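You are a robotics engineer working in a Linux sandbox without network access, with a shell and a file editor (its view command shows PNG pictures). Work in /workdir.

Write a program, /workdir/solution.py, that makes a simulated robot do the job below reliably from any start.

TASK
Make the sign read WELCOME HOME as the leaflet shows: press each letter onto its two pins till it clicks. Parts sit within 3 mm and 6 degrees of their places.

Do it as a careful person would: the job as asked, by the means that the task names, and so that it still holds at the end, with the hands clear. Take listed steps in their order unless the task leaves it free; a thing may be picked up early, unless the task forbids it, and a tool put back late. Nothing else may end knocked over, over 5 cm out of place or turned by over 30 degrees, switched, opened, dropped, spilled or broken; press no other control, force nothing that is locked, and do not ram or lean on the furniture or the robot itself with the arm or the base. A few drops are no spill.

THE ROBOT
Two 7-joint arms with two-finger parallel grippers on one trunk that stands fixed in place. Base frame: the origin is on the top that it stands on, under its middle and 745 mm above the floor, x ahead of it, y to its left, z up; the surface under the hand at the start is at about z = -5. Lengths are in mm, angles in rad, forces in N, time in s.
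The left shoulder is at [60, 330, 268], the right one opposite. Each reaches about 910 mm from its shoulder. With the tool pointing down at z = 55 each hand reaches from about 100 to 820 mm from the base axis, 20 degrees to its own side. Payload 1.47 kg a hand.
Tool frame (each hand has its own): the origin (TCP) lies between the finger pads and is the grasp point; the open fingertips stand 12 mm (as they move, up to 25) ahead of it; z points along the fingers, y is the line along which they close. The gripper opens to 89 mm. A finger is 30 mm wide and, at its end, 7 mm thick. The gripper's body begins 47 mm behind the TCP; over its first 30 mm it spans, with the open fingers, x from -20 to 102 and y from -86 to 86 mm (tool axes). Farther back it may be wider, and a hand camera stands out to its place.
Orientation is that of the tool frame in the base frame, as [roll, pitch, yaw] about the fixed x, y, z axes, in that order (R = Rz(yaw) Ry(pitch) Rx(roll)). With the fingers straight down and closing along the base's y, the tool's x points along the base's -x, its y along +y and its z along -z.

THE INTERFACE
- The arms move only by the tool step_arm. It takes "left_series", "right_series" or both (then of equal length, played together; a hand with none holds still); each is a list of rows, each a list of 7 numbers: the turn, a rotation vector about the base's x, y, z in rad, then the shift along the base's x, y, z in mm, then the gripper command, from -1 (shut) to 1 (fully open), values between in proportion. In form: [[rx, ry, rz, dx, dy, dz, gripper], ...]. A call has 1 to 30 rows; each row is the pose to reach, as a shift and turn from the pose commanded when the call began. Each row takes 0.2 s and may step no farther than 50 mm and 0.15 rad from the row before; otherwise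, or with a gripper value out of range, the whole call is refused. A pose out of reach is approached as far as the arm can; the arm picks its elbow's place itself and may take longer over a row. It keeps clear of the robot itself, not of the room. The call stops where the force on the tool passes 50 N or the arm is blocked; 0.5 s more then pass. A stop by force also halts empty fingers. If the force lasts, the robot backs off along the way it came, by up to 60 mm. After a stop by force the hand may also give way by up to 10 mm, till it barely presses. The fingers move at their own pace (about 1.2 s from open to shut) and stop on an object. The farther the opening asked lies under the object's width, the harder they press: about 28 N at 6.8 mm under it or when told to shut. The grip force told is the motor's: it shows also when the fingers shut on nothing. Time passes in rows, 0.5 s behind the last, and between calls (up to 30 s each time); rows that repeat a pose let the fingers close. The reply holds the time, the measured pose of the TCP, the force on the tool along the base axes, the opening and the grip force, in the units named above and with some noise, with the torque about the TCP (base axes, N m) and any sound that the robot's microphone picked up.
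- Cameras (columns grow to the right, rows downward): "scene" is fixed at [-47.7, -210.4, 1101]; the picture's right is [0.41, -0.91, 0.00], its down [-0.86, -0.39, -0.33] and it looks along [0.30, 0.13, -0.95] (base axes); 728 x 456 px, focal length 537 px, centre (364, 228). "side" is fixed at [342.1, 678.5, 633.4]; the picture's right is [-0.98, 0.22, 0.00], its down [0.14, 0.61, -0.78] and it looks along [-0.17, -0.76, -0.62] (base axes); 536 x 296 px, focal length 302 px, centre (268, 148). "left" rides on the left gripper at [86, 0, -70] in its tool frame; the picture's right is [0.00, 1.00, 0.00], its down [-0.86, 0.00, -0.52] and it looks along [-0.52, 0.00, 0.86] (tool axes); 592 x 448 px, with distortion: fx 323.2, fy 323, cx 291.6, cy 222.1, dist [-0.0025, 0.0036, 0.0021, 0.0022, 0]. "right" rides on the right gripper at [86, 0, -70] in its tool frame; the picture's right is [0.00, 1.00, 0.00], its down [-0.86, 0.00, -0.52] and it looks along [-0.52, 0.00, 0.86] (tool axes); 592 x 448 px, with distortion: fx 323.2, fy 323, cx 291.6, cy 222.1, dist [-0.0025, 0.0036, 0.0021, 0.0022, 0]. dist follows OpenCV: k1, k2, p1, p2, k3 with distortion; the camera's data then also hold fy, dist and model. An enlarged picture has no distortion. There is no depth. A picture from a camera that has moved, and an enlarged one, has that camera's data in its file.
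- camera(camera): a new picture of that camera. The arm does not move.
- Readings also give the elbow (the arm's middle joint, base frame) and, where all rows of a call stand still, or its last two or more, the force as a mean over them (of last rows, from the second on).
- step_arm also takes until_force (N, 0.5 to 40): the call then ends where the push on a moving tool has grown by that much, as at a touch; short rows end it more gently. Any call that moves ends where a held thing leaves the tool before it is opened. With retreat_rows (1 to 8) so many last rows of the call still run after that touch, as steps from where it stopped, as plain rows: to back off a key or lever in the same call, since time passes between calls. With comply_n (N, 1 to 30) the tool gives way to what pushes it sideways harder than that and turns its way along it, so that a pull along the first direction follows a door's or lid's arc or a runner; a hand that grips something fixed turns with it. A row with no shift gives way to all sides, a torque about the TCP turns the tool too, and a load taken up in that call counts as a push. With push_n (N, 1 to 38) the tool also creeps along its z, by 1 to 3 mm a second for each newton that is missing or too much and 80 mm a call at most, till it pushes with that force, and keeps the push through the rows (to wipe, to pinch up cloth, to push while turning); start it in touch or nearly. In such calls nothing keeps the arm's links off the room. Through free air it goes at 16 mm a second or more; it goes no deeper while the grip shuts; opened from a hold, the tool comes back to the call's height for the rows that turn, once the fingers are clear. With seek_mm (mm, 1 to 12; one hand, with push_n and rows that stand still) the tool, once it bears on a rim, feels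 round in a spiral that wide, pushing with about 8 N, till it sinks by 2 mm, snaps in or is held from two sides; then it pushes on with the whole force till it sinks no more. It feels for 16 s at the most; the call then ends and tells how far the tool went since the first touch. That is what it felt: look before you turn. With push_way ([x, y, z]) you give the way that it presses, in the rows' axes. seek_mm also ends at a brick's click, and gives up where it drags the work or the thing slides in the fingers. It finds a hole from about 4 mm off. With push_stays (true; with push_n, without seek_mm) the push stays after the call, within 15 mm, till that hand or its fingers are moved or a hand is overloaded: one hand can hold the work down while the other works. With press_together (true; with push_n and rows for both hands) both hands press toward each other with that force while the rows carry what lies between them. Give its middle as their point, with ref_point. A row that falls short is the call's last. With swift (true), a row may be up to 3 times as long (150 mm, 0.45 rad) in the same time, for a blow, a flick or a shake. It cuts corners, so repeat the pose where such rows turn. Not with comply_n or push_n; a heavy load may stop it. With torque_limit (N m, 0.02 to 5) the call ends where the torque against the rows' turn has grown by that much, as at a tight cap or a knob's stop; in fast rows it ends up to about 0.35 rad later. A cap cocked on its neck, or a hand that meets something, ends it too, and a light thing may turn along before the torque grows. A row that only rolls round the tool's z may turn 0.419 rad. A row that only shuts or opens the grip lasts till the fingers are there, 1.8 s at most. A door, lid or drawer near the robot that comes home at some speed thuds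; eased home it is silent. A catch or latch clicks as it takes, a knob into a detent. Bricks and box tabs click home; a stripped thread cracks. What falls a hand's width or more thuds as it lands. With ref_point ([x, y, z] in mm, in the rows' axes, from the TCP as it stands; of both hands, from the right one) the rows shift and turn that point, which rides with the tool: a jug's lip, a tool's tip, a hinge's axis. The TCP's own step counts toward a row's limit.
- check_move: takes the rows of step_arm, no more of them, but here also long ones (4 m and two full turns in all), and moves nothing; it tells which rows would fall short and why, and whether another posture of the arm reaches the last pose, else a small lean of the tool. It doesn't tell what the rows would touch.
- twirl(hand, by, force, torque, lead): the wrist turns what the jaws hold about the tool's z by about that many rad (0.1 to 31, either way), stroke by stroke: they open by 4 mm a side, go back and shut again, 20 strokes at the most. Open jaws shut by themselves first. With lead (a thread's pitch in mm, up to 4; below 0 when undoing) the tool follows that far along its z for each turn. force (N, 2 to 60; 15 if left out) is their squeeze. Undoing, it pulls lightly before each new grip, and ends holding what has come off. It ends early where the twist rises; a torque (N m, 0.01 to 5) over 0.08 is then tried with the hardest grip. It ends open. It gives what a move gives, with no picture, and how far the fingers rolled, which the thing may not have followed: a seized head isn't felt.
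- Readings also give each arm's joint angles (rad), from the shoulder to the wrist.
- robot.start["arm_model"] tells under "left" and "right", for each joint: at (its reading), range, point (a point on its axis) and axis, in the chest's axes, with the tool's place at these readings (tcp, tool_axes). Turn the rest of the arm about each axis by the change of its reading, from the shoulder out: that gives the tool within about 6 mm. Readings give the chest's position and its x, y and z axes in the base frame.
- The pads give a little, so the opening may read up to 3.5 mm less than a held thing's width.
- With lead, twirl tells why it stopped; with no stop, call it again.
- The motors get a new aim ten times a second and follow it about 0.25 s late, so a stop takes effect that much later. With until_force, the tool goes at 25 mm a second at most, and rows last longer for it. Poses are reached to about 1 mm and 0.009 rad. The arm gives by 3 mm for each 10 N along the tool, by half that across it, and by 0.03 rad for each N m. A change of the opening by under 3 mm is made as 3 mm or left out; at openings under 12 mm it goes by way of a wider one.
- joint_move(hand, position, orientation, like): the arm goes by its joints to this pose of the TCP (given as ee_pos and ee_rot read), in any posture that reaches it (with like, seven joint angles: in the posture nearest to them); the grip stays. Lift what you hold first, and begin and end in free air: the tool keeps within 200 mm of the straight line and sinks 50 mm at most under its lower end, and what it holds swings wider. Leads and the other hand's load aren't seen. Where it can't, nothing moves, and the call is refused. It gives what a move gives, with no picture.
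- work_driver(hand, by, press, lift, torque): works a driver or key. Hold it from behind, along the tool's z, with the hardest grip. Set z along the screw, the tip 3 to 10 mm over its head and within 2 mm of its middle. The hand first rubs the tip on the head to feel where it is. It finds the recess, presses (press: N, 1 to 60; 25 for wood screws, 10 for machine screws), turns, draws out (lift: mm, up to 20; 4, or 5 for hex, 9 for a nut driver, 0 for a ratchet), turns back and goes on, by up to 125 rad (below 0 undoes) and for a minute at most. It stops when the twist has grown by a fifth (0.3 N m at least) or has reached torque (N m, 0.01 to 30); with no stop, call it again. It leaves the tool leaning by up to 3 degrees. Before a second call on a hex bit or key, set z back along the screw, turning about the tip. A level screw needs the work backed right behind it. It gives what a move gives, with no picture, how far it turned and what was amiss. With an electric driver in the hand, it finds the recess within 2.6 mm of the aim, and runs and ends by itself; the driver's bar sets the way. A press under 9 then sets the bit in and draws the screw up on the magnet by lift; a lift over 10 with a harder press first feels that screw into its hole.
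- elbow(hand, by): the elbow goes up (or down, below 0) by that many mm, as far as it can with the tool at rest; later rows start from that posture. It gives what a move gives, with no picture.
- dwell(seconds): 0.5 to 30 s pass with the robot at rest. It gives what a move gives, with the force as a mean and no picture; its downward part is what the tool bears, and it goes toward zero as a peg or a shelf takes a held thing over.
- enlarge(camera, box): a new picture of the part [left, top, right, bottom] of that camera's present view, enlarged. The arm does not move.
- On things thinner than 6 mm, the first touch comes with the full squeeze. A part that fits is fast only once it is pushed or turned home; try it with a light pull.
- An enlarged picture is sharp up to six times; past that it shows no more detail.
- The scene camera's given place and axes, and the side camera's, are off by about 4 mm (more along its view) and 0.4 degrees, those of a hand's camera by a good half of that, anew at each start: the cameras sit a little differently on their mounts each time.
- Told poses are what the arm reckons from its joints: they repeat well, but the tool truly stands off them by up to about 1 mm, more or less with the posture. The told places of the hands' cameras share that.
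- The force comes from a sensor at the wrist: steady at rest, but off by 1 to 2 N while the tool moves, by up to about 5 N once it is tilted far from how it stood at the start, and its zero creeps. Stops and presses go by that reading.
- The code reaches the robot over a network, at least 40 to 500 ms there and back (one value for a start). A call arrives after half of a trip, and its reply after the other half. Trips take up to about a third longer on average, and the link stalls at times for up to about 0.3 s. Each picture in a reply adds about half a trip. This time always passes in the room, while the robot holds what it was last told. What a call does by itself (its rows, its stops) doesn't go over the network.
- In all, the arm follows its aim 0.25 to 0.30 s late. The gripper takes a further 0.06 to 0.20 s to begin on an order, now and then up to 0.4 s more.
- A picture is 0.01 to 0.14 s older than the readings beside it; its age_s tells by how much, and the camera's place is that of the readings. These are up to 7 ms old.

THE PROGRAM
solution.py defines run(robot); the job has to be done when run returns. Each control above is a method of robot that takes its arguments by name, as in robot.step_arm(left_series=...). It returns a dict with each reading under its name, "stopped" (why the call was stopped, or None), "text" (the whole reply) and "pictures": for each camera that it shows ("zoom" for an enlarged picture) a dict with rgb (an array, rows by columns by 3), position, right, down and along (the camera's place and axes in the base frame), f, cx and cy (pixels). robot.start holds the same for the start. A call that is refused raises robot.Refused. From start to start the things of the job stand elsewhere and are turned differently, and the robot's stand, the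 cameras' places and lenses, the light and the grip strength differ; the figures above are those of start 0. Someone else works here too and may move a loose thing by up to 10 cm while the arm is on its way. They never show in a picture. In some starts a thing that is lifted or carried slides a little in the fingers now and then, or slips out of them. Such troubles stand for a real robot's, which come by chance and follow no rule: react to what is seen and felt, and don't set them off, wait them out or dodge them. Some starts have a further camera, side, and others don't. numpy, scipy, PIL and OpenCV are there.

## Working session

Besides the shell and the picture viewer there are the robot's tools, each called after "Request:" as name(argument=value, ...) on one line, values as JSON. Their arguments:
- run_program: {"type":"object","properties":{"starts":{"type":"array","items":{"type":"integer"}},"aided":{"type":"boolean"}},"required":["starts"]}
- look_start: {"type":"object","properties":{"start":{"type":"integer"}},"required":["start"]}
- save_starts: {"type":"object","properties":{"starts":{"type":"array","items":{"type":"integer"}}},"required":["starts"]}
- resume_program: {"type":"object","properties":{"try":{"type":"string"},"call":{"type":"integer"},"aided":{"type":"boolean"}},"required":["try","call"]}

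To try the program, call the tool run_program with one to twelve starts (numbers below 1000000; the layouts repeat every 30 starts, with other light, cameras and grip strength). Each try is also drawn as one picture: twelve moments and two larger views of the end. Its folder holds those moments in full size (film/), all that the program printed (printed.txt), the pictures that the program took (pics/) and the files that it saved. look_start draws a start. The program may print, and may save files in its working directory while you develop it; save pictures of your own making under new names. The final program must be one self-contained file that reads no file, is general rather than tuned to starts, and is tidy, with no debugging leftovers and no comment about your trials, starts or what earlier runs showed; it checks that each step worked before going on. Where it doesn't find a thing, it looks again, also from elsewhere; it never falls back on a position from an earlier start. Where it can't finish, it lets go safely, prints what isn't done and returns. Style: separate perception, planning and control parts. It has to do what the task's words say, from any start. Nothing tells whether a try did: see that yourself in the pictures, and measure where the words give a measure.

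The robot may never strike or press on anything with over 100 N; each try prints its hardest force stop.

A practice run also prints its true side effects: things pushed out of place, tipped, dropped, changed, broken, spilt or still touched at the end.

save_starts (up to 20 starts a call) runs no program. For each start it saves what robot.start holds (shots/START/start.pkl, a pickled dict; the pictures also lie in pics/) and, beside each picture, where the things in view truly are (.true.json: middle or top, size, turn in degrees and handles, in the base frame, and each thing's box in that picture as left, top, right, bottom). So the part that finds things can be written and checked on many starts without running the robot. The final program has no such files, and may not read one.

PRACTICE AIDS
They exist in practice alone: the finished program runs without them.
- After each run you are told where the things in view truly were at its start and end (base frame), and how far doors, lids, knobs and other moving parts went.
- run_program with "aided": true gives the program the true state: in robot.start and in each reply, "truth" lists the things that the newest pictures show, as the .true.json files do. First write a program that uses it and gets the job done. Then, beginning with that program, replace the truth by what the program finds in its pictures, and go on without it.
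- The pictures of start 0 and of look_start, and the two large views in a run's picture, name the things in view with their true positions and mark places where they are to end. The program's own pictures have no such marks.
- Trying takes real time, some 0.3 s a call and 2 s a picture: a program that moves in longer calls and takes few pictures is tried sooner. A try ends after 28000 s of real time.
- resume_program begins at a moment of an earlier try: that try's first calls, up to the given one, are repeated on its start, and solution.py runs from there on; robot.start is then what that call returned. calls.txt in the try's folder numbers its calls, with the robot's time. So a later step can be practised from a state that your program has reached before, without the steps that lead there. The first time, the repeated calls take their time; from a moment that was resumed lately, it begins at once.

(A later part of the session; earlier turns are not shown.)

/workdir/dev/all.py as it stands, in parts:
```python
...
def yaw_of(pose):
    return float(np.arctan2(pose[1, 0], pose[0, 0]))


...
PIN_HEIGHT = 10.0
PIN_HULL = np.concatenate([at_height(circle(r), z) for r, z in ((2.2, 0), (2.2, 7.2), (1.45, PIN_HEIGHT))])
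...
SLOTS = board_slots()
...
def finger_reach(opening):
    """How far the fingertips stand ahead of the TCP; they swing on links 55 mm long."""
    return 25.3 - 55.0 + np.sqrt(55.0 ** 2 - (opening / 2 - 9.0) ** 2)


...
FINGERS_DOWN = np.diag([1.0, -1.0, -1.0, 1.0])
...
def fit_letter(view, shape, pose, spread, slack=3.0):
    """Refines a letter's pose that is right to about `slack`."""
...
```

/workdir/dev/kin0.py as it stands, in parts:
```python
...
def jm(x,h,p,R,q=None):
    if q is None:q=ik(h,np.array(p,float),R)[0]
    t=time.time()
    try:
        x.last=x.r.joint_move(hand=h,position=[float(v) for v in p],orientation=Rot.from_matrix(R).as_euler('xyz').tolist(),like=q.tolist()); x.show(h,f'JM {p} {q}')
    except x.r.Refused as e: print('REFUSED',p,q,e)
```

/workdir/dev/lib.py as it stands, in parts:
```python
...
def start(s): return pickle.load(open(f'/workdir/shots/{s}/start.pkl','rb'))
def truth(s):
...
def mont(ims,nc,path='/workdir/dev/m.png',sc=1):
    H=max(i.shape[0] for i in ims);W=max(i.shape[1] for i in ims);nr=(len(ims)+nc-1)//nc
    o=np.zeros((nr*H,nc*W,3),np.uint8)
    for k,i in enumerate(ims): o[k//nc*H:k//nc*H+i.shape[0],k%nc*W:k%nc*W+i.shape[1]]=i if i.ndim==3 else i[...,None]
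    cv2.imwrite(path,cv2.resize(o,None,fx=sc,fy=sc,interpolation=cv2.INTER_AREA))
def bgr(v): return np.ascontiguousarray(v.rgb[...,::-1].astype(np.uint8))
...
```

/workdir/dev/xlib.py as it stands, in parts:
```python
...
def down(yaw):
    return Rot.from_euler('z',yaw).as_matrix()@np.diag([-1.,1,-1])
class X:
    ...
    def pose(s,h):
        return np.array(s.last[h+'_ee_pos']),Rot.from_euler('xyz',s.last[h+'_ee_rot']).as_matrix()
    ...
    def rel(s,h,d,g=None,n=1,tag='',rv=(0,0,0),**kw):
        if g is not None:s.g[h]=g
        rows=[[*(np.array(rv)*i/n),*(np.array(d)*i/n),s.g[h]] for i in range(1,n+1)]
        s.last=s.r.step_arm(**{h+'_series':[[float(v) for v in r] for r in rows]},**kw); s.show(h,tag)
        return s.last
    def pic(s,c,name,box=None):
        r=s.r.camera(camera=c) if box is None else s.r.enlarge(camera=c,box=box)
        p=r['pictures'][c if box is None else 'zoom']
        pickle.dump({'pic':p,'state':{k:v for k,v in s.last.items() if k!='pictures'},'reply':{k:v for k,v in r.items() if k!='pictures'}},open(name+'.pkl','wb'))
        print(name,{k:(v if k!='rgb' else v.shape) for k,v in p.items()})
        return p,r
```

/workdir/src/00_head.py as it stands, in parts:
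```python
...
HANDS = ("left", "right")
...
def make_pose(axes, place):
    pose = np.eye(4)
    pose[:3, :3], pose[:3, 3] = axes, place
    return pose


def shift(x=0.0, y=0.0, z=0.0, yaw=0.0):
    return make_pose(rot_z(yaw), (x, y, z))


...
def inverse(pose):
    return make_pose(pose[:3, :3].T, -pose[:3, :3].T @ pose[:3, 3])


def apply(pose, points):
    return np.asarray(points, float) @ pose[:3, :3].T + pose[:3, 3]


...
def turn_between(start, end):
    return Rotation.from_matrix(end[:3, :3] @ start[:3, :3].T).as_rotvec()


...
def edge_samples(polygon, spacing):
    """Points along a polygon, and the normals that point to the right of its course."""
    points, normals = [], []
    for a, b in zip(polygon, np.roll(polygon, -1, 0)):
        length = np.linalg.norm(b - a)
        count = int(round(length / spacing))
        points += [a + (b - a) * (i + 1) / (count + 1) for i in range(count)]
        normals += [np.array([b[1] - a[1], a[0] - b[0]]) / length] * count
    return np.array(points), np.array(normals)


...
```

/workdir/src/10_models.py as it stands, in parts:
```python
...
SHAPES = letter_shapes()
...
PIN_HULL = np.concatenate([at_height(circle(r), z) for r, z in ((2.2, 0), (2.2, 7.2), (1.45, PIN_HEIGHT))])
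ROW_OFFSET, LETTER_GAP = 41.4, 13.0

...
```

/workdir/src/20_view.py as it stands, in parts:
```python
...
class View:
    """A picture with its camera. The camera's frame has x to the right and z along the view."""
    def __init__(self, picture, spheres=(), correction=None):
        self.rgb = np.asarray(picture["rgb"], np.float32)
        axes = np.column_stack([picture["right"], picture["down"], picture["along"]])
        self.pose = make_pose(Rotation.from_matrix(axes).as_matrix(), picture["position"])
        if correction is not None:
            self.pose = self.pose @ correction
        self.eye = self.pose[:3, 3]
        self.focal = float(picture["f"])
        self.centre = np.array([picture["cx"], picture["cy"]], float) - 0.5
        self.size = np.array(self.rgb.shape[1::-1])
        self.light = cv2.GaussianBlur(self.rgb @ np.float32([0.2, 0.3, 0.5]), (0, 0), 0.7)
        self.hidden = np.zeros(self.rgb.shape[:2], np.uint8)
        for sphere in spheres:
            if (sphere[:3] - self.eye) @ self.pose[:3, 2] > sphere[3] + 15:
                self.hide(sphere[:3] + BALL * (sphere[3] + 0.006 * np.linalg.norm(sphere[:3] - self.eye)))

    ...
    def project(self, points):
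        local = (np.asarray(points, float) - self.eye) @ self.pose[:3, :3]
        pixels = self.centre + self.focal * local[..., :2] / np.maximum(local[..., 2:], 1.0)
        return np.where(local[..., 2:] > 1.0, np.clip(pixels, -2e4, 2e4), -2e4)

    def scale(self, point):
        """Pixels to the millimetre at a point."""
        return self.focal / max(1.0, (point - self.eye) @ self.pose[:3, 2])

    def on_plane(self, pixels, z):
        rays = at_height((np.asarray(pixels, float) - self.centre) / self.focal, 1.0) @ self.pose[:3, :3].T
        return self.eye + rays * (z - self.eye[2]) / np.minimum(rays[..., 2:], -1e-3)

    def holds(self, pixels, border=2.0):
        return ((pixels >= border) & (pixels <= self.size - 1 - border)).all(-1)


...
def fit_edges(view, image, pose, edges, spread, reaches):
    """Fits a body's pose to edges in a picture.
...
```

View /workdir/dev/m.png

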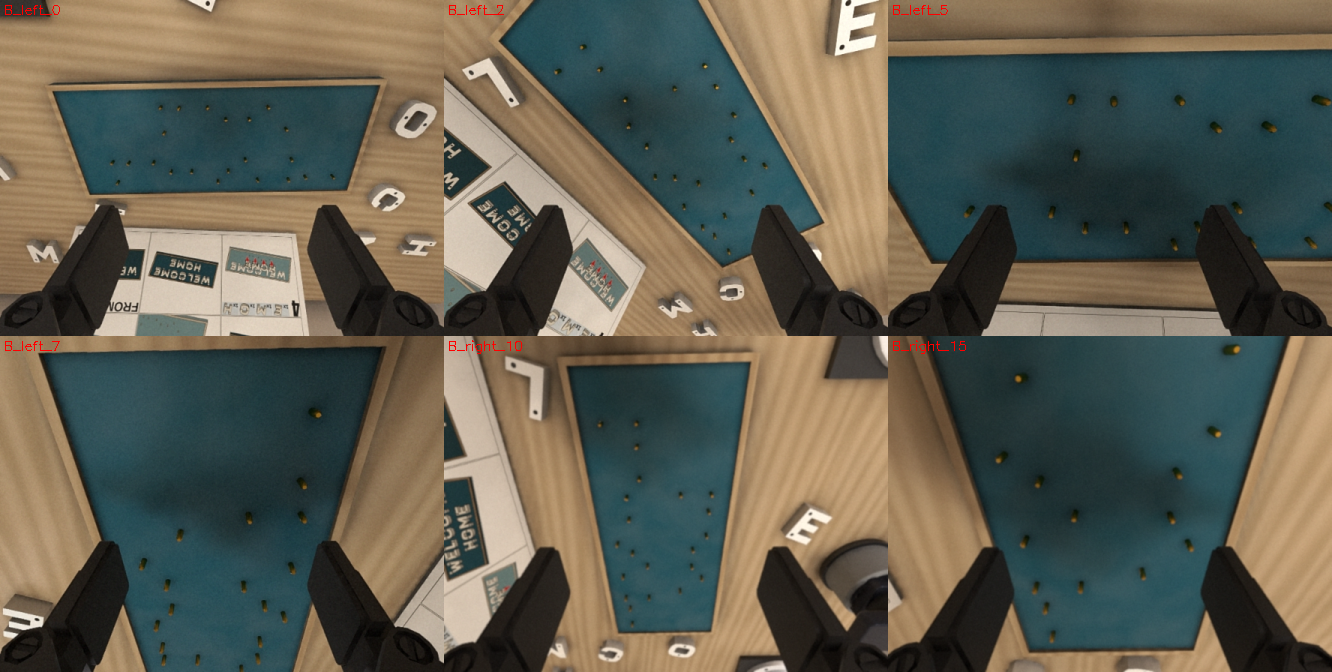

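```bash
cd /workdir; python3 - <<'E'
import re
p='src/00_head.py';s=open(p).read()
s=s.replace("normals += [np.array([b[1] - a[1], a[0] - b[0]]) / length] * count","normals += [np.array([b[1] - a[1], a[0] - b[0]]) / length for _ in range(count)]")
open(p,'w').write(s)
p='src/20_view.py';s=open(p).read()
s=s.replace("""        self.size = np.array(self.rgb.shape[1::-1])
""","""        self.size = np.array(self.rgb.shape[1::-1])
        if "dist" in picture:
            lens, plain = (np.array([[self.focal, 0, self.centre[0]], [0, fy, self.centre[1]], [0, 0, 1]])
                           for fy in (picture["fy"], self.focal))
            self.rgb = cv2.undistort(self.rgb, lens, np.array(picture["dist"], float), None, plain)
""")
open(p,'w').write(s)
E
cat > src/22_pins.py <<'E'
def finger_edges(opening):
    """Points, tangents and directions toward the dark side of the fingers' outlines."""
    tip, pad = finger_reach(opening), opening / 2
    rows = [((x, pad, tip), (1, 0, 0), (0, 1, -1)) for x in np.arange(-11, 12)]
    rows += [((14.9, pad + y, tip), (0, 1, 0), (-1, 0, -1)) for y in np.arange(3.5, 5.9, 0.3)]
    rows += [((14.9, pad + 7.3, tip - z), (0, 0, 1), (-1, -1, 0)) for z in np.arange(3, 13)]
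    rows += [((-15.07, pad, tip - z), (0, 0, 1), (1, 1, 0)) for z in np.arange(4, 28, 1.5)]
    return np.concatenate([rows, np.array(rows) * (1, -1, 1)]).transpose(1, 0, 2)


def mount_correction(picture, tool, opening):
    """How a hand camera truly sits on its mount, going by its view of its own fingers."""
    view, edges = View(picture), finger_edges(opening)
    grey = cv2.GaussianBlur(view.rgb.mean(2), (0, 0), 0.7)
    seen, support = fit_edges(view, grey, tool, lambda _: edges, (3, 3, 3, 0.004, 0.004, 0.004),
                              (20, 12, 8, 4, 2, 2))
    return inverse(view.pose) @ tool @ inverse(seen) @ view.pose, support


def pin_outline(view, foot):
    """Middle and area, in pixels, of the outline of a pin that stands at a point."""
    moments = cv2.moments(cv2.convexHull(view.project(foot + PIN_HULL).astype(np.float32)))
    area = max(moments["m00"], 1e-6)
    return np.array([moments["m10"], moments["m01"]]) / area, area


def find_pins(view, level):
    """The feet of the pins that stand free against the teal face, which is taken to lie at `level`."""
    nearest = view.scale(view.on_plane((view.size[0] / 2, 0), level))
    width = 2 * int(7 * max(nearest, view.scale(view.on_plane(view.size / 2, level)))) + 3
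    smooth = cv2.GaussianBlur(view.rgb, (0, 0), max(0.6, 0.015 * width))
    blue = smooth @ np.float32([-0.3, 0, 1])
    lack = 1 - blue / np.maximum(cv2.medianBlur(np.clip(blue, 0, 255).astype(np.uint8), width), 4)
    teal = (smooth[..., 2] > 1.15 * smooth[..., 0]) & (smooth[..., 1] > 1.15 * smooth[..., 0])
    count, labels, stats, _ = cv2.connectedComponentsWithStats((lack > 0.35).astype(np.uint8))
    margin, feet = max(2, width // 10), []
    for k in range(1, count):
        left, top, wide, high, area = stats[k]
        if area < 6 or not view.holds(np.array([(left, top), (left + wide, top + high)]), margin).all():
            continue
        part = np.s_[top - margin:top + high + margin, left - margin:left + wide + margin]
        away = ndimage.distance_transform_edt(labels[part] != k)
        ring = (away > margin - 1) & (away <= margin)
        if teal[part][ring].mean() < 0.85:
            continue
        floor, peak = np.median(lack[part][ring]), np.percentile(lack[part][away == 0], 70)
        weights = np.clip(((lack[part] - floor) / max(peak - floor, 0.1) - 0.3) / 0.4, 0, 1) * (away < margin)
        if weights.sum() < 4:
            continue
        middle = np.array(ndimage.center_of_mass(weights))[::-1] + (left - margin, top - margin)
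        foot = view.on_plane(middle, level + PIN_HEIGHT / 2) - (0, 0, PIN_HEIGHT / 2)
        expected, expected_area = pin_outline(view, foot)
        if 0.6 < weights.sum() / (expected_area + 8) < 1.6:
            feet.append(view.on_plane(2 * middle - expected, level + PIN_HEIGHT / 2) - (0, 0, PIN_HEIGHT / 2))
    return np.array(feet).reshape(-1, 3)


E
cd dev; cat > t4.py <<'E'
from lib import *
d=start(22);t=truth(22);C={}
def toolp(d,h): return make_pose(Rotation.from_euler('xyz',d[h+'_ee_rot']).as_matrix(),d[h+'_ee_pos'])
for h in HANDS:
    C[h],s=mount_correction(d['pictures'][h],toolp(d,h),88.9);print(h,s,C[h][:3,3],turn_between(np.eye(4),C[h])*1000)
P=np.concatenate([s.pins for s in SLOTS]);R=[[] for _ in P];o=[]
for f in sorted(glob.glob('../runs/004_start22/B_*.pkl')):
    h=f.split('_')[-2];q=pickle.load(open(f,'rb'));v=View(q['pic'],correction=C[h]);t0=time.time()
    F=find_pins(v,8);dt=time.time()-t0;L=apply(inverse(t['board']),F);D=np.linalg.norm(L[:,None]-P,axis=2);ok=D.min(1)<7;j=D.argmin(1)[ok]
    e=apply(inverse(t['board']),v.eye)
    def res(x): return (apply(inverse(shift(*x)),e+(L[ok]-e)*(e[2]-x[2])/e[2])-P[j])[:,:2]
    r=optimize.least_squares(lambda x:res(x).ravel(),np.zeros(4),loss='soft_l1',f_scale=.3)
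    print(f[-14:],e,len(F),ok.sum(),r.x*[1,1,1,57.3],np.sqrt((r.fun**2).mean()).round(2),round(dt,2))
    for a,b in zip(j,res(r.x)):R[a].append(b)
    im=bgr(v)
    for x in F: cv2.polylines(im,[cv2.convexHull(np.round(v.project(x+PIN_HULL)*16).astype(np.int32))],True,(0,0,255),1,16,4)
    o.append(im)
for k,r in enumerate(R):print(SLOTS[k//2].shape.name,P[k],len(r),np.median(r,0),np.std(r,0))
mont(o[::3],3,sc=.8)
E
python3 t4.py
```

```text
left 0.9137931034482759 [0.37 0.72 0.56] [0.98 0.83 3.13]
right 0.9224137931034483 [ 0.44 -0.59  6.54] [0.08 1.26 1.75]
2/B_left_0.pkl [  -4.54 -158.84  323.39] 21 21 [ 0.08 -1.    1.83 -0.25] 0.1 0.02
2/B_left_1.pkl [-209.65    4.13  263.08] 22 22 [-1.69 -0.04  1.13 -0.3 ] 0.14 0.02
2/B_left_2.pkl [129.77 -51.74 261.89] 21 21 [ 0.71 -0.39  0.99 -0.28] 0.2 0.02
2/B_left_3.pkl [-117.8   -97.66  142.99] 10 10 [-1.76 -1.18 -0.29 -0.26] 0.1 0.01
2/B_left_4.pkl [ -8.79 -98.36 141.89] 19 19 [-0.51 -0.63 -0.41 -0.22] 0.2 0.01
2/B_left_5.pkl [ 52.5  -99.13 142.88] 14 14 [ 0.24 -0.64 -0.73 -0.24] 0.15 0.01
2/B_left_6.pkl [-50.46   2.15 141.69] 15 15 [-0.07  0.41 -0.15 -0.3 ] 0.12 0.01
2/B_left_7.pkl [-209.25    4.53  141.19] 16 16 [-1.98  0.01 -0.03 -0.31] 0.1 0.01
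2/B_left_8.pkl [ 39.87 -31.82 142.58] 15 15 [-0.23 -0.74 -0.51 -0.29] 0.11 0.01
B_right_10.pkl [216.52  -2.63 257.49] 19 19 [ 1.24  0.83  0.23 -0.04] 0.21 0.01
B_right_11.pkl [-143.36  -27.07  256.9 ] 18 18 [-0.86 -0.81  0.75 -0.08] 0.17 0.01
B_right_12.pkl [102.52 -99.64 137.79] 14 14 [ 1.24 -0.46 -0.88  0.03] 0.2 0.01
B_right_13.pkl [ -7.35 -97.69 136.01] 18 18 [-0.19 -0.73 -0.46  0.03] 0.19 0.01
B_right_14.pkl [-117.59  -95.48  137.  ] 10 10 [-1.43 -0.64 -0.21  0.03] 0.17 0.01
B_right_15.pkl [ 46.44  -0.45 136.99] 15 15 [-0.53 -0.12 -0.62 -0.09] 0.18 0.01
B_right_16.pkl [164.2   -3.6  137.99] 20 20 [ 0.81  0.05 -0.86 -0.01] 0.23 0.01
/B_right_9.pkl [  -2.38 -157.49  316.51] 17 17 [ 0.9  -1.51  0.86  0.02] 0.16 0.01
W [-180.45   55.25    0.  ] 11 [0.26 0.02] [0.28 0.16]
W [-137.95   55.25    0.  ] 13 [0.1  0.03] [0.18 0.12]
E [-111.85   23.15    0.  ] 14 [0.03 0.02] [0.1  0.13]
E [-111.85   59.65    0.  ] 13 [-0.03  0.08] [0.09 0.15]
L [-63.45  59.2    0.  ] 14 [-0.08  0.  ] [0.21 0.14]
L [-42.45  22.2    0.  ] 14 [-0.06 -0.01] [0.1  0.09]
C [-17.05  41.4    0.  ] 13 [0.01 0.06] [0.12 0.09]
C [-1.05 60.7   0.  ] 13 [0.05 0.02] [0.09 0.12]
O [39.35 41.4   0.  ] 17 [0.02 0.11] [0.14 0.12]
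O [71.35 41.4   0.  ] 10 [0.01 0.03] [0.12 0.08]
M [95.75 24.55  0.  ] 12 [-0.   0.1] [0.12 0.14]
M [133.75  24.55   0.  ] 9 [-0.06  0.15] [0.14 0.09]
E [158.15  23.15   0.  ] 10 [0.02 0.04] [0.11 0.08]
E [158.15  59.65   0.  ] 11 [0.08 0.16] [0.22 0.09]
H [-97.6  -25.55   0.  ] 14 [ 0.09 -0.09] [0.16 0.08]
H [-69.6  -57.25   0.  ] 15 [ 0.08 -0.06] [0.22 0.08]
O [-45.2 -41.4   0. ] 14 [-0.   -0.09] [0.16 0.07]
O [-13.2 -41.4   0. ] 16 [ 0.02 -0.13] [0.12 0.09]
M [ 11.2  -58.25   0.  ] 14 [-0.13 -0.08] [0.11 0.14]
M [ 49.2  -58.25   0.  ] 13 [-0.13 -0.1 ] [0.11 0.11]
E [ 73.6  -59.65   0.  ] 12 [-0.17 -0.2 ] [0.15 0.13]
E [ 73.6  -23.15   0.  ] 12 [-0.16 -0.05] [0.11 0.16]
```

View /workdir/dev/m.png

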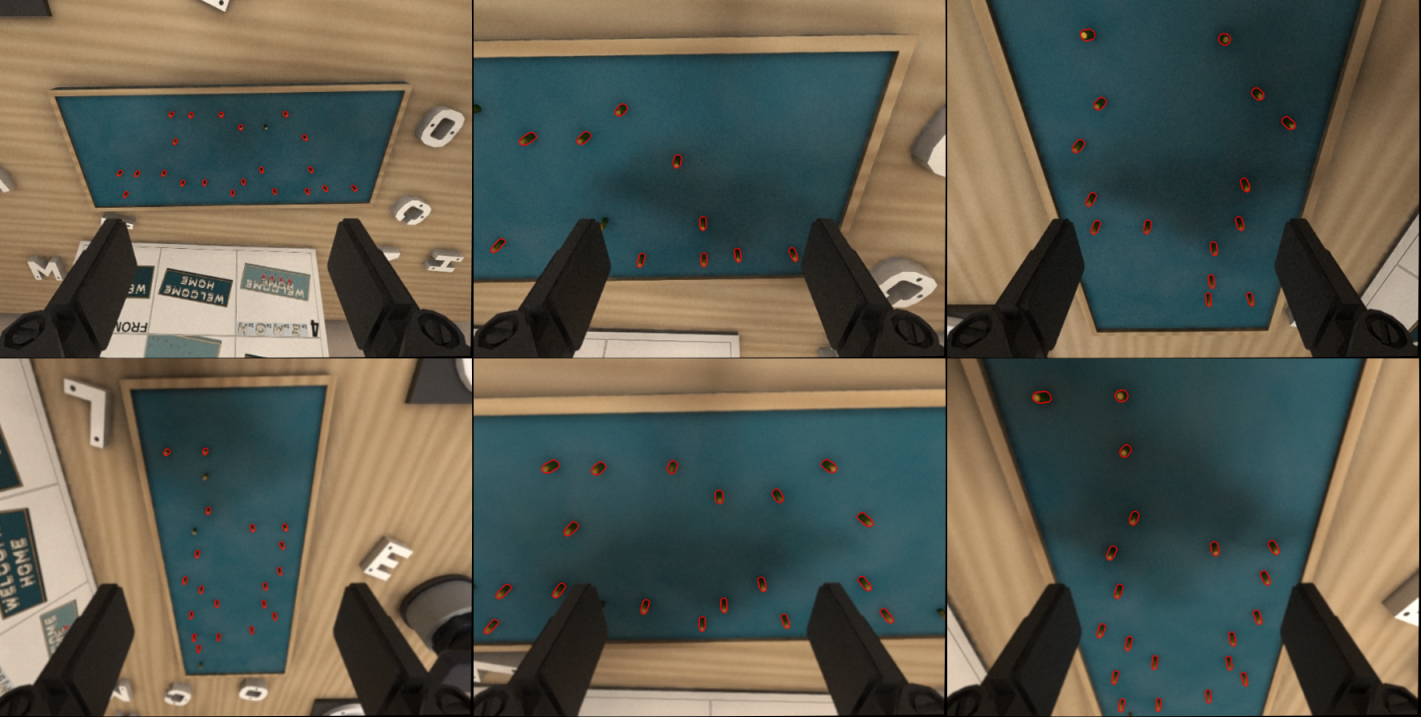

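```bash
cd /workdir; sed -i 's/ROW_OFFSET, LETTER_GAP = 41.4, 13.0/ROW_OFFSET, LETTER_GAP = 41.5, 12.95/' src/10_models.py
cat > dev/e1.py <<'E'
def toolp(d,h): return make_pose(Rotation.from_euler('xyz',d[h+'_ee_rot']).as_matrix(),d[h+'_ee_pos'])
def run(robot):
    x=X(robot);d=robot.start;h='left'
    C,s=mount_correction(d['pictures'][h],toolp(d,h),88.9)
    x.go('right',[415,-203,380])
    jm(x,'right',[330,-450,300],down(0.5))
    board=shift(305,-66,8,np.radians(-89.2))
    G=lambda w:w/44.45-1
    def go(T,**k): return x.go(h,T[:3,3],T[:3,:3],**k)
    def look(n,box):
        x.last=robot.dwell(seconds=.5);return View(x.pic(h,n,box)[0],correction=C)
    for n,L,si in (('C',shift(409,227,8,np.radians(-26)),3),('O',shift(267,215,8,YAWO),4),('H',shift(529,330,8,np.radians(-7)),7)):
        sh=SHAPES[n];g=sh.grips[0];slot=SLOTS[si]
        hold=shift(g.x,g.y,10)@FINGERS_DOWN
        T=shift(z=60)@L@hold@shift(x=-40);jm(x,h,T[:3,3],T[:3,:3]);x.rel(h,[0,0,0],g=G(66))
        v=look(n+'_pre',[146,40,446,280]);L,s=fit_letter(v,sh,L,[5,5,2,.003,.003,.1]);print('pre',L[:3,3],s)
        if s<.6: continue
        go(shift(z=25)@L@hold);go(L@hold,step=5,until_force=6);x.rel(h,[0,0,0],g=-1,tag='shut')
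        v=look(n+'_grip',[146,140,446,400]);H,s=fit_letter(v,sh,L,[3,3,3,.05,.05,.05]);print('gripped',(inverse(L)@H)[:3,3],np.degrees(turn_between(L,H)),s)
        x.rel(h,[0,0,80],n=4)
        goal=board@slot.pose@hold
        T=shift(z=70)@goal@shift(x=-55);jm(x,h,T[:3,3],T[:3,:3]);go(shift(z=-45)@T)
        v=look(n+'_hover',[46,0,546,380]);T=toolp(x.last,h)
        H,s=fit_letter(v,sh,T@inverse(hold),[3,3,3,.05,.05,.05]);print('held',(hold@inverse(T)@H)[:3,3],np.degrees(turn_between(T@inverse(hold),H)),s)
        F=find_pins(v,8);P=apply(board,slot.pins);D=np.linalg.norm(F[:,None]-P,axis=2);Q=F[D.argmin(0)];print('pins',len(F),Q-P)
        goal=shift(*(Q-P).mean(0))@board@slot.pose@inverse(H)@T
        go(shift(z=13)@goal,step=15);v=look(n+'_above',[146,140,446,400]);print('off',toolp(x.last,h)[:3,3]-goal[:3,3],turn_between(goal,toolp(x.last,h)))
        if n=='C':
            for i in range(26):
                r=x.rel(h,[0,0,-1],n=1,tag=f'{i}');print('   off',toolp(x.last,h)[:3,3]-goal[:3,3])
                if abs(r[h+'_wrist_force'][2])>36:break
        elif n=='O':
            r=x.rel(h,[0,0,-26],n=13,until_force=36);print(r['text']);print('   off',toolp(x.last,h)[:3,3]-goal[:3,3])
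        else:
            x.rel(h,[2,0,-2]);r=x.rel(h,[0,0,0],n=3,push_n=36,seek_mm=4);print(r['text']);print('   off',toolp(x.last,h)[:3,3]-goal[:3,3])
        v=look(n+'_in',[146,140,446,400]);H,s=fit_letter(v,sh,board@slot.pose,[3,3,3,.05,.05,.05]);print('in',H[:3,3]-(board@slot.pose)[:3,3],s)
        x.rel(h,[0,0,0],g=G(62));x.rel(h,[0,0,60],n=3)
        go(toolp(x.last,h)@shift(x=-40));v=look(n+'_done',[146,40,446,280]);H,s=fit_letter(v,sh,board@slot.pose,[3,3,3,.05,.05,.05]);print('done',H[:3,3]-(board@slot.pose)[:3,3],s)
E
cd dev; Y=$(python3 -c "
from lib import *
print([yaw_of(p) for n,p in truth(22)['letters'] if n=='O' and p[1,3]>0][0])"); cd ..; (cat src/*.py dev/xlib.py dev/kin0.py; echo "YAWO=$Y"; cat dev/e1.py) > solution.py; echo $Y
```

```text
1.239183768915974
```

Request:
run_program(starts=[22], aided=true)

```text
start 22: the program ran to its end; ended at 132 s after 103 calls; force stops 0; side effects: none; picture: runs/006_start22/film.png
truly, at the start (base frame, mm): sign board middle [305.0, -66.0, 5.0], turned -89.0 degrees; wooden w letter middle [319.0, -515.0, 0.0], turned 141.0 degrees; wooden e letter middle [110.0, -87.0, 0.0], turned 157.0 degrees; wooden l letter middle [440.0, -256.0, 0.0], turned -17.0 degrees; wooden c letter middle [409.0, 227.0, 0.0], turned -26.0 degrees; wooden o letter middle [240.0, -423.0, 0.0], turned 98.0 degrees; wooden m letter middle [527.0, 168.0, 0.0], turned -8.0 degrees; wooden e letter middle [352.0, -427.0, 0.0], turned 15.0 degrees; wooden h letter middle [529.0, 330.0, 0.0], turned -7.0 degrees; wooden o letter middle [267.0, 215.0, 0.0], turned 71.0 degrees; wooden m letter middle [544.0, -413.0, 0.0], turned 86.0 degrees; wooden e letter middle [246.0, 395.0, 0.0], turned -77.0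 degrees; sign leaflet middle [597.0, -124.0, 124.0], turned -93.0 degrees
truly, at the end (base frame, mm): sign board middle [305.0, -66.0, 5.0], turned -89.0 degrees; wooden w letter middle [319.0, -515.0, 0.0], turned 141.0 degrees; wooden e letter middle [110.0, -87.0, 0.0], turned 157.0 degrees; wooden l letter middle [440.0, -256.0, 0.0], turned -17.0 degrees; wooden c letter middle [347.0, -64.0, 16.0], turned -89.0 degrees; wooden o letter middle [240.0, -423.0, 0.0], turned 98.0 degrees; wooden m letter middle [527.0, 168.0, 0.0], turned -8.0 degrees; wooden e letter middle [352.0, -427.0, 0.0], turned 15.0 degrees; wooden h letter middle [262.0, 18.0, 17.0], turned -89.0 degrees; wooden o letter middle [348.0, -121.0, 16.0], turned -89.0 degrees; wooden m letter middle [544.0, -413.0, 0.0], turned 86.0 degrees; wooden e letter middle [246.0, 395.0, 0.0], turned -77.0 degrees; sign leaflet middle [597.0, -124.0, 124.0], turned -93.0 degrees
, 0.0] w 50.0 26.7 [0.942, 0.091, 0.052, 2.611, -0.007, 0.438, -0.557] stopped in row 3 (left hand): it sank and bears again, or is held from two sides; the commanded pose is now the measured one {'the left tool went since the first touch': [-0.4, 0.3, -10.2], 'stopped in row 3 (left hand)': 'it sank and bears again, or is held from two sides; the commanded pose is now the measured one'} []
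time_s: 125.2
left_ee_pos: [261.7, 18.1, 31.8]
left_ee_rot: [-3.141, -0.004, -1.557]
left_wrist_force: [-0.4, 0.5, 2.8]
left_mean force: [-1.86, 2.09, 11.25]
left_torque: [0.03, 0.01, 0.0]
left_grip_width: 50.0
left_finger_force: 26.7
left_joint angles: [0.942, 0.091, 0.052, 2.611, -0.007, 0.438, -0.557]
left_elbow: [104.0, 264.9, 554.9]
right_ee_pos: [329.7, -449.8, 299.8]
right_ee_rot: [-3.14, 0.003, -2.637]
right_wrist_force: [-0.1, 0.0, 0.0]
right_mean force: [-0.16, 0.1, 0.07]
right_torque: [-0.01, -0.03, 0.0]
right_grip_width: 88.9
right_finger_force: 0.0
right_joint angles: [-0.426, -0.639, 0.005, 2.398, 0.003, 1.379, 2.213]
right_elbow: [-60.9, -274.8, 534.9]
left joints allow a turn about the tool's z of: [2.443, -3.665]
the left tool went since the first touch: [-0.4, 0.3, -10.2]
chest position: [-0.0, 0.0, 267.8]
chest axes: [[1.0, 0.0, 0.0], [0.0, 1.0, 0.0], [0.0, 0.0, 1.0]]
stopped in row 3 (left hand): it sank and bears again, or is held from two sides; the commanded pose is now the measured one
   off [ 0.28 -0.73 -2.96]
H_in {'position': array([262.4, -66.5, 102.3]), 'right': array([-1.  , -0.01, -0.  ]), 'down': array([-0.01,  0.86,  0.51]), 'along': array([-0.01,  0.51, -0.86]), 'f': 559.4, 'cx': 289.1, 'cy': 142.8, 'age_s': 0.125, 'rgb': (450, 592, 3)}
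in [-1.1   0.56 -0.27] 0.9623287671232876
 t 128.5 [261.7, 18.1, 31.7] [-3.141, -0.002, -1.557] F [0.1, 0.0, 0.0] T [-0.01, 0.03, 0.0] w 62.3 0.0 [0.942, 0.091, 0.052, 2.611, -0.007, 0.438, -0.555] None {} []
 t 129.9 [261.4, 18.7, 90.2] [-3.141, -0.004, -1.557] F [0.3, 0.5, 0.1] T [-0.07, 0.05, 0.0] w 62.3 0.2 [0.935, -0.089, 0.063, 2.587, 0.012, 0.641, -0.571] None {} []
 t 130.9 [261.3, 58.2, 90.5] [-3.141, -0.005, -1.557] F [0.4, 0.3, 0.5] T [-0.03, 0.06, 0.01] w 62.3 0.0 [0.904, -0.195, 0.03, 2.698, 0.014, 0.634, -0.635] None {} []
H_done {'position': array([261.8, -26.9, 160.7]), 'right': array([-1.  , -0.01, -0.  ]), 'down': array([-0.01,  0.86,  0.51]), 'along': array([-0.01,  0.51, -0.86]), 'f': 603.4, 'cx': 288.9, 'cy': 342.3, 'age_s': 0.112, 'rgb': (450, 592, 3)}
done [-1.03  0.97  0.41] 1.0
```

```bash
cd /workdir; grep -v "^[A-Z]_.*position" runs/006_start22/printed.txt | grep -v '^right_\|^chest\|^left_[jet]' | sed -E 's/\[[-0-9.]+(, [-0-9.]+){6}\]//' | cut -c1-260 | head -130; cd dev; python3 -c "
from lib import *
mont([bgr(View(pickle.load(open(f'../runs/006_start22/{n}_{k}.pkl','rb'))['pic'])) for n in 'CH' for k in ('pre','grip','hover','above','in','done')],4,sc=.6)"
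```

```text
 t 1.1 [414.6, -202.7, 380.5] [-3.142, 0.002, -3.14] F [0.0, 0.0, 0.2] T [0.0, 0.0, 0.0] w 88.9 0.1  None {} []
JM [330, -450, 300] [-0.43 -0.63  0.01  2.39  0.    1.38  2.22] t 7.4 [330.5, -450.0, 299.7] [-3.14, 0.004, -2.637] F [0.0, 0.2, -0.1] T [-0.03, -0.01, 0.0] w 88.9 0.0  None {} []
JM [371.25 245.41  78.  ] [ 0.29 -0.21 -0.03  2.76 -0.01  0.59 -0.18] t 10.9 [371.3, 246.1, 78.2] [3.14, -0.002, -0.452] F [0.1, 0.0, 0.2] T [0.0, 0.02, 0.0] w 88.9 0.0  None {} []
 t 12.5 [371.5, 245.9, 78.4] [3.14, -0.002, -0.454] F [0.1, 0.0, 0.3] T [0.0, 0.01, 0.01] w 66.1 0.0  None {} []
pre [408.81 226.63   7.17] 1.0
 t 15.2 [406.7, 226.8, 41.3] [3.14, 0.0, -0.454] F [0.4, 0.3, 0.6] T [-0.05, 0.06, 0.0] w 66.1 0.0  None {} []
 t 16.9 [406.8, 227.6, 18.1] [3.14, -0.002, -0.454] F [0.3, 0.3, 0.4] T [-0.05, 0.05, 0.01] w 66.1 0.1  None {} []
shut t 19.0 [406.7, 227.9, 17.9] [-3.14, 0.002, -0.45] F [0.3, 0.2, 0.7] T [-0.02, 0.04, 0.0] w 50.0 27.8  None {} []
gripped [ 0.   -0.35 -1.6 ] [ 0.55  0.79 -0.24] 0.9180327868852459
 t 22.1 [406.2, 227.9, 97.6] [-3.14, 0.002, -0.45] F [0.1, 0.2, -0.2] T [-0.01, 0.02, 0.01] w 50.0 27.2  None {} []
JM [345.69  -7.38 104.  ] [ 0.79  0.1   0.08  2.32 -0.01  0.73 -0.68] t 23.7 [344.7, -8.6, 103.2] [3.142, 0.0, -1.557] F [0.2, 0.3, 0.0] T [-0.05, 0.06, 0.02] w 50.0 27.0  None {} []
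 t 24.9 [346.3, -6.1, 59.6] [-3.14, 0.0, -1.559] F [0.0, 0.2, 0.1] T [-0.03, 0.01, 0.01] w 50.0 27.0  None {} []
held [ 0.85 -0.3  -1.52] [ 0.28 -0.06 -0.26] 0.930327868852459
pins 8 [[-0.11  0.09  0.  ]
 [-0.15  0.16  0.  ]]
 t 28.0 [346.9, -61.9, 48.9] [3.138, -0.008, -1.548] F [0.3, 0.6, 0.3] T [-0.09, 0.05, 0.01] w 50.0 27.0  None {} []
off [ 0.09 -0.17 13.49] [-0.  0.  0.]
0 t 30.5 [346.8, -61.5, 47.7] [3.136, -0.008, -1.548] F [0.2, 0.3, 0.4] T [-0.05, 0.04, 0.0] w 50.0 27.3  None {} []
   off [ 0.19 -0.17 12.19]
1 t 31.4 [346.6, -61.7, 46.5] [3.136, -0.008, -1.548] F [0.4, 0.3, 0.3] T [-0.05, 0.07, 0.01] w 50.0 27.4  None {} []
   off [-0.01 -0.37 10.99]
2 t 32.4 [346.7, -61.4, 45.4] [3.136, -0.008, -1.548] F [0.4, 0.5, 0.5] T [-0.08, 0.05, 0.0] w 50.0 26.6  None {} []
   off [ 0.09 -0.07  9.89]
3 t 33.4 [346.6, -61.4, 44.6] [3.136, -0.008, -1.548] F [0.1, 0.5, 0.2] T [-0.07, 0.02, 0.01] w 50.0 27.1  None {} []
   off [-0.01 -0.07  9.09]
4 t 34.3 [346.5, -61.4, 43.4] [3.138, -0.008, -1.548] F [0.4, 0.1, 0.1] T [-0.02, 0.06, 0.01] w 50.0 27.4  None {} []
   off [-0.11 -0.07  7.89]
5 t 35.2 [346.8, -61.4, 42.2] [3.138, -0.008, -1.548] F [0.3, 0.2, 0.0] T [-0.03, 0.05, 0.0] w 50.0 27.4  None {} []
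   off [ 0.19 -0.07  6.69]
6 t 36.2 [346.8, -61.4, 41.4] [3.138, -0.008, -1.548] F [0.3, 0.2, 0.1] T [-0.02, 0.04, 0.01] w 50.0 27.4  None {} []
   off [ 0.19 -0.07  5.89]
7 t 37.1 [346.7, -61.3, 40.1] [3.138, -0.008, -1.548] F [0.1, 0.2, 0.2] T [-0.02, 0.03, 0.01] w 50.0 27.5  None {} []
   off [0.09 0.03 4.59]
8 t 38.1 [346.7, -61.3, 40.1] [3.138, -0.008, -1.548] F [0.1, 0.3, 0.2] T [-0.04, 0.02, 0.02] w 50.0 26.8  None {} []
   off [0.09 0.03 4.59]
9 t 39.0 [346.5, -61.2, 39.0] [3.138, -0.008, -1.548] F [0.3, 0.3, 0.1] T [-0.04, 0.05, 0.01] w 50.0 27.1  None {} []
   off [-0.11  0.13  3.49]
10 t 40.0 [346.8, -61.5, 37.7] [3.138, -0.008, -1.548] F [0.2, 0.5, 0.4] T [-0.08, 0.03, 0.01] w 50.0 27.2  None {} []
   off [ 0.19 -0.17  2.19]
11 t 40.9 [346.8, -61.6, 36.5] [3.136, -0.008, -1.548] F [0.3, 0.4, 0.3] T [-0.05, 0.06, 0.0] w 50.0 27.2  None {} []
   off [ 0.19 -0.27  0.99]
12 t 41.9 [346.7, -61.5, 35.6] [3.136, -0.008, -1.548] F [0.7, 0.3, 0.1] T [-0.04, 0.1, 0.0] w 50.0 27.1  None {} []
   off [ 0.09 -0.17  0.09]
13 t 42.8 [346.8, -61.6, 35.4] [3.138, -0.008, -1.548] F [0.5, 0.4, 2.0] T [0.03, 0.11, 0.01] w 50.0 27.3  None {} []
   off [ 0.19 -0.27 -0.11]
14 t 43.8 [346.9, -61.6, 35.2] [3.138, -0.007, -1.548] F [-0.2, 1.5, 5.0] T [0.05, 0.11, 0.02] w 50.0 27.5  None {} []
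   off [ 0.29 -0.27 -0.31]
15 t 44.8 [347.0, -61.6, 35.2] [3.138, -0.007, -1.548] F [-0.9, 2.5, 7.4] T [0.08, 0.12, 0.02] w 50.0 27.3  None {} []
   off [ 0.39 -0.27 -0.31]
16 t 45.8 [347.0, -61.7, 35.1] [3.14, -0.005, -1.55] F [-1.7, 3.9, 9.7] T [0.11, 0.12, 0.02] w 50.0 27.4  None {} []
   off [ 0.39 -0.37 -0.41]
17 t 46.7 [347.0, -61.7, 35.1] [3.14, -0.005, -1.55] F [-1.9, 3.7, 9.6] T [0.1, 0.13, 0.0] w 50.0 28.0  None {} []
   off [ 0.39 -0.37 -0.41]
18 t 47.6 [347.0, -61.7, 35.1] [3.14, -0.005, -1.55] F [-2.6, 4.6, 12.0] T [0.12, 0.13, 0.0] w 50.0 27.3  None {} []
   off [ 0.39 -0.37 -0.41]
19 t 48.6 [347.0, -61.8, 34.8] [3.14, -0.005, -1.55] F [-3.3, 5.7, 14.1] T [0.13, 0.16, -0.02] w 50.0 27.4  None {} []
   off [ 0.39 -0.47 -0.71]
20 t 49.6 [347.0, -61.8, 34.8] [3.14, -0.005, -1.55] F [-4.0, 6.7, 16.2] T [0.13, 0.17, -0.01] w 50.0 27.4  None {} []
   off [ 0.39 -0.47 -0.71]
21 t 50.5 [347.0, -61.9, 34.6] [3.14, -0.005, -1.55] F [-4.6, 7.5, 18.4] T [0.13, 0.19, -0.02] w 50.0 27.1  None {} []
   off [ 0.39 -0.57 -0.91]
22 t 51.5 [346.8, -61.6, 33.7] [3.138, -0.005, -1.55] F [-4.6, 7.9, 18.9] T [0.08, 0.2, -0.03] w 50.0 27.5  None {'heard': 'snap'} []
   off [ 0.19 -0.27 -1.81]
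23 t 52.4 [346.8, -61.7, 33.5] [3.138, -0.007, -1.551] F [-5.0, 8.6, 20.7] T [0.05, 0.25, -0.04] w 50.0 27.9  None {} []
   off [ 0.19 -0.37 -2.01]
24 t 53.4 [346.8, -61.9, 32.9] [3.138, -0.008, -1.551] F [-5.4, 8.3, 21.1] T [0.05, 0.22, -0.03] w 50.0 27.6  None {} []
   off [ 0.19 -0.57 -2.61]
25 t 54.3 [346.8, -62.1, 31.9] [3.138, -0.008, -1.551] F [-5.3, 8.1, 21.4] T [0.09, 0.22, -0.03] w 50.0 27.1  None {} []
   off [ 0.19 -0.77 -3.61]
in [-0.32 -0.16 -1.48] 0.930327868852459
 t 57.6 [346.8, -62.1, 31.8] [3.138, -0.007, -1.55] F [0.4, 0.2, 0.5] T [-0.04, 0.06, 0.01] w 61.9 0.0  None {} []
 t 59.0 [347.3, -61.0, 82.3] [3.14, -0.009, -1.55] F [0.4, 0.1, -0.1] T [-0.01, 0.07, 0.0] w 61.9 0.1  None {} []
 t 59.9 [346.0, -21.7, 82.4] [3.14, -0.011, -1.551] F [0.7, 0.4, 0.4] T [-0.04, 0.12, 0.0] w 61.9 0.0  None {} []
done [-0.24  0.01 -0.79] 1.0
JM [253.98 177.18  78.  ] [ 0.66 -0.52  0.01  3.    0.01  0.66  1.9 ] t 65.2 [253.4, 177.4, 77.6] [3.141, 0.0, 1.241] F [0.2, 0.0, 0.1] T [0.01, 0.03, 0.01] w 61.9 0.1  None {} []
 t 66.4 [253.6, 177.2, 77.6] [3.141, 0.0, 1.239] F [0.2, 0.1, 0.2] T [0.0, 0.04, 0.0] w 66.1 0.0  None {} []
pre [268.09 214.3    6.92] 1.0
 t 69.1 [268.0, 214.2, 42.4] [-3.14, 0.002, 1.241] F [0.3, 0.0, -0.1] T [0.0, 0.05, 0.01] w 66.1 0.0  None {} []
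 t 71.1 [268.8, 214.7, 16.3] [-3.14, 0.0, 1.23] F [0.3, 0.3, 0.3] T [-0.04, 0.06, 0.0] w 66.1 0.0  None {} []
shut t 73.2 [268.6, 214.8, 16.4] [-3.141, 0.0, 1.232] F [0.2, 0.3, 0.3] T [-0.03, 0.05, 0.0] w 50.0 27.9  None {} []
gripped [-0.19 -0.8  -0.6 ] [-0.33 -0.03 -0.47] 0.9301470588235294
 t 76.5 [268.2, 214.5, 96.9] [-3.141, -0.007, 1.231] F [0.3, 0.0, 0.0] T [-0.01, 0.05, 0.0] w 50.0 27.2  None {} []
JM [346.5  -65.72 104.  ] [ 0.97  0.23 -0.03  2.14  0.01  0.77 -0.62] t 80.1 [346.6, -65.8, 104.2] [-3.14, 0.002, -1.56] F [0.5, 0.3, 0.1] T [-0.04, 0.09, 0.0] w 50.0 27.5  None {} []
 t 81.2 [346.2, -65.8, 58.7] [-3.14, 0.0, -1.554] F [-0.1, -0.1, 0.3] T [0.01, 0.0, 0.01] w 50.0 27.5  None {} []
held [-0.57 -0.38 -0.44] [ 0.38 -0.01 -0.26] 0.9411764705882353
pins 7 [[-0.12 -0.72  0.  ]
 [-0.19 -0.54  0.  ]]
 t 84.4 [347.5, -121.8, 47.6] [-3.14, -0.007, -1.559] F [0.6, 0.5, 0.2] T [-0.06, 0.09, 0.0] w 50.0 27.4  None {} []
off [-0.   -0.06 13.16] [-0. -0. -0.]
 t 89.3 [348.2, -122.8, 31.9] [-3.14, -0.009, -1.559] F [-5.3, 7.9, 21.0] T [0.21, 0.19, 0.0] w 50.0 27.7  None {} []
time_s: 89.3
left_wrist_force: [-5.3, 7.9, 21.0]
left_grip_width: 50.0
left_finger_force: 27.7
left joints allow a turn about the tool's z of: [3.142, -4.189]
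   off [ 0.7  -0.96 -2.54]
in [-0.19 -0.96 -1.36] 0.8786764705882353
 t 92.6 [347.6, -122.7, 30.7] [-3.14, -0.009, -1.559] F [0.4, 0.2, 0.6] T [-0.03, 0.05, 0.01] w 61.9 0.1  None {} []
 t 94.0 [347.2, -121.5, 81.7] [-3.14, -0.009, -1.559] F [0.6, 0.2, 0.3] T [-0.02, 0.1, 0.01] w 61.9 0.0  None {} []
 t 94.9 [347.0, -82.4, 80.5] [-3.14, -0.011, -1.558] F [0.8, 0.1, 0.1] T [-0.01, 0.13, 0.0] w 61.9 0.2  None {} []
done [-0.05 -0.48 -0.73] 1.0
JM [489.3  334.87  78.  ] [ 0.03  0.12 -0.04  2.38  0.01  0.64 -0.14] t 99.2 [489.7, 333.0, 78.4] [-3.14, 0.004, -0.122] F [0.2, 0.0, 0.3] T [0.0, 0.05, 0.0] w 61.9 0.1  None {} []
 t 101.1 [489.3, 335.1, 78.3] [-3.14, 0.004, -0.122] F [0.1, 0.4, 0.2] T [-0.04, 0.02, 0.01] w 66.1 0.1  None {} []
pre [529.4  329.69   7.11] 1.0
 t 103.9 [529.9, 328.9, 41.8] [3.138, -0.005, -0.131] F [0.5, -0.2, 0.5] T [0.03, 0.07, 0.0] w 66.1 0.1  None {} []
 t 105.7 [528.9, 330.0, 16.7] [-3.137, -0.002, -0.122] F [0.0, 0.3, 0.3] T [-0.04, 0.02, 0.01] w 66.1 0.1  None {} []
shut t 107.8 [528.6, 330.1, 17.0] [-3.137, -0.002, -0.122] F [0.3, 0.3, 0.2] T [-0.04, 0.05, 0.01] w 50.0 27.0  None {} []
gripped [ 0.58 -0.25 -0.4 ] [0.   0.22 0.07] 0.9623287671232876
 t 111.0 [528.3, 330.5, 96.5] [-3.137, -0.002, -0.122] F [0.5, 0.0, -0.1] T [0.0, 0.08, 0.01] w 50.0 27.0  None {} []
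JM [261.57  71.93 104.  ] [ 0.94 -0.27 -0.03  2.72 -0.01  0.69 -0.64] t 113.8 [262.4, 72.0, 103.9] [-3.138, 0.003, -1.555] F [0.2, 0.2, 0.3] T [-0.02, 0.04, 0.0] w 50.0 27.2  None {} []
 t 115.0 [261.3, 72.2, 59.2] [3.136, 0.002, -1.555] F [0.2, 0.1, 0.4] T [-0.01, 0.04, 0.01] w 50.0 27.2  None {} []
held [ 0.69 -0.59 -0.76] [ 0.21  0.19 -0.16] 1.0
pins 5 [[-1.48  1.08  0.  ]
 [-1.43  1.22  0.  ]]
 t 118.1 [261.7, 18.2, 47.3] [-3.136, -0.007, -1.555] F [0.4, 0.2, 0.1] T [-0.04, 0.06, 0.01] w 50.0 27.2  None {} []
off [ 0.18 -0.33 12.64] [-0.01 -0.   -0.  ]
 t 121.4 [262.4, 18.2, 45.9] [-3.134, -0.01, -1.555] F [0.3, 0.3, 0.3] T [-0.05, 0.05, 0.0] w 50.0 27.4  None {} []
 t 125.2 [261.7, 18.1, 31.8] [-3.141, -0.004, -1.557] F [-0.4, 0.5, 2.8] T [0.03, 0.01, 0.0] w 50.0 26.7  stopped in row 3 (left hand): it sank and bears again, or is held from two sides; the commanded pose is now the measured one {'the left tool went since th
time_s: 125.2
left_wrist_force: [-0.4, 0.5, 2.8]
left_mean force: [-1.86, 2.09, 11.25]
left_grip_width: 50.0
left_finger_force: 26.7
left joints allow a turn about the tool's z of: [2.443, -3.665]
the left tool went since the first touch: [-0.4, 0.3, -10.2]
stopped in row 3 (left hand): it sank and bears again, or is held from two sides; the commanded pose is now the measured one
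   off [ 0.28 -0.73 -2.96]
in [-1.1   0.56 -0.27] 0.9623287671232876
 t 128.5 [261.7, 18.1, 31.7] [-3.141, -0.002, -1.557] F [0.1, 0.0, 0.0] T [-0.01, 0.03, 0.0] w 62.3 0.0  None {} []
 t 129.9 [261.4, 18.7, 90.2] [-3.141, -0.004, -1.557] F [0.3, 0.5, 0.1] T [-0.07, 0.05, 0.0] w 62.3 0.2  None {} []
```

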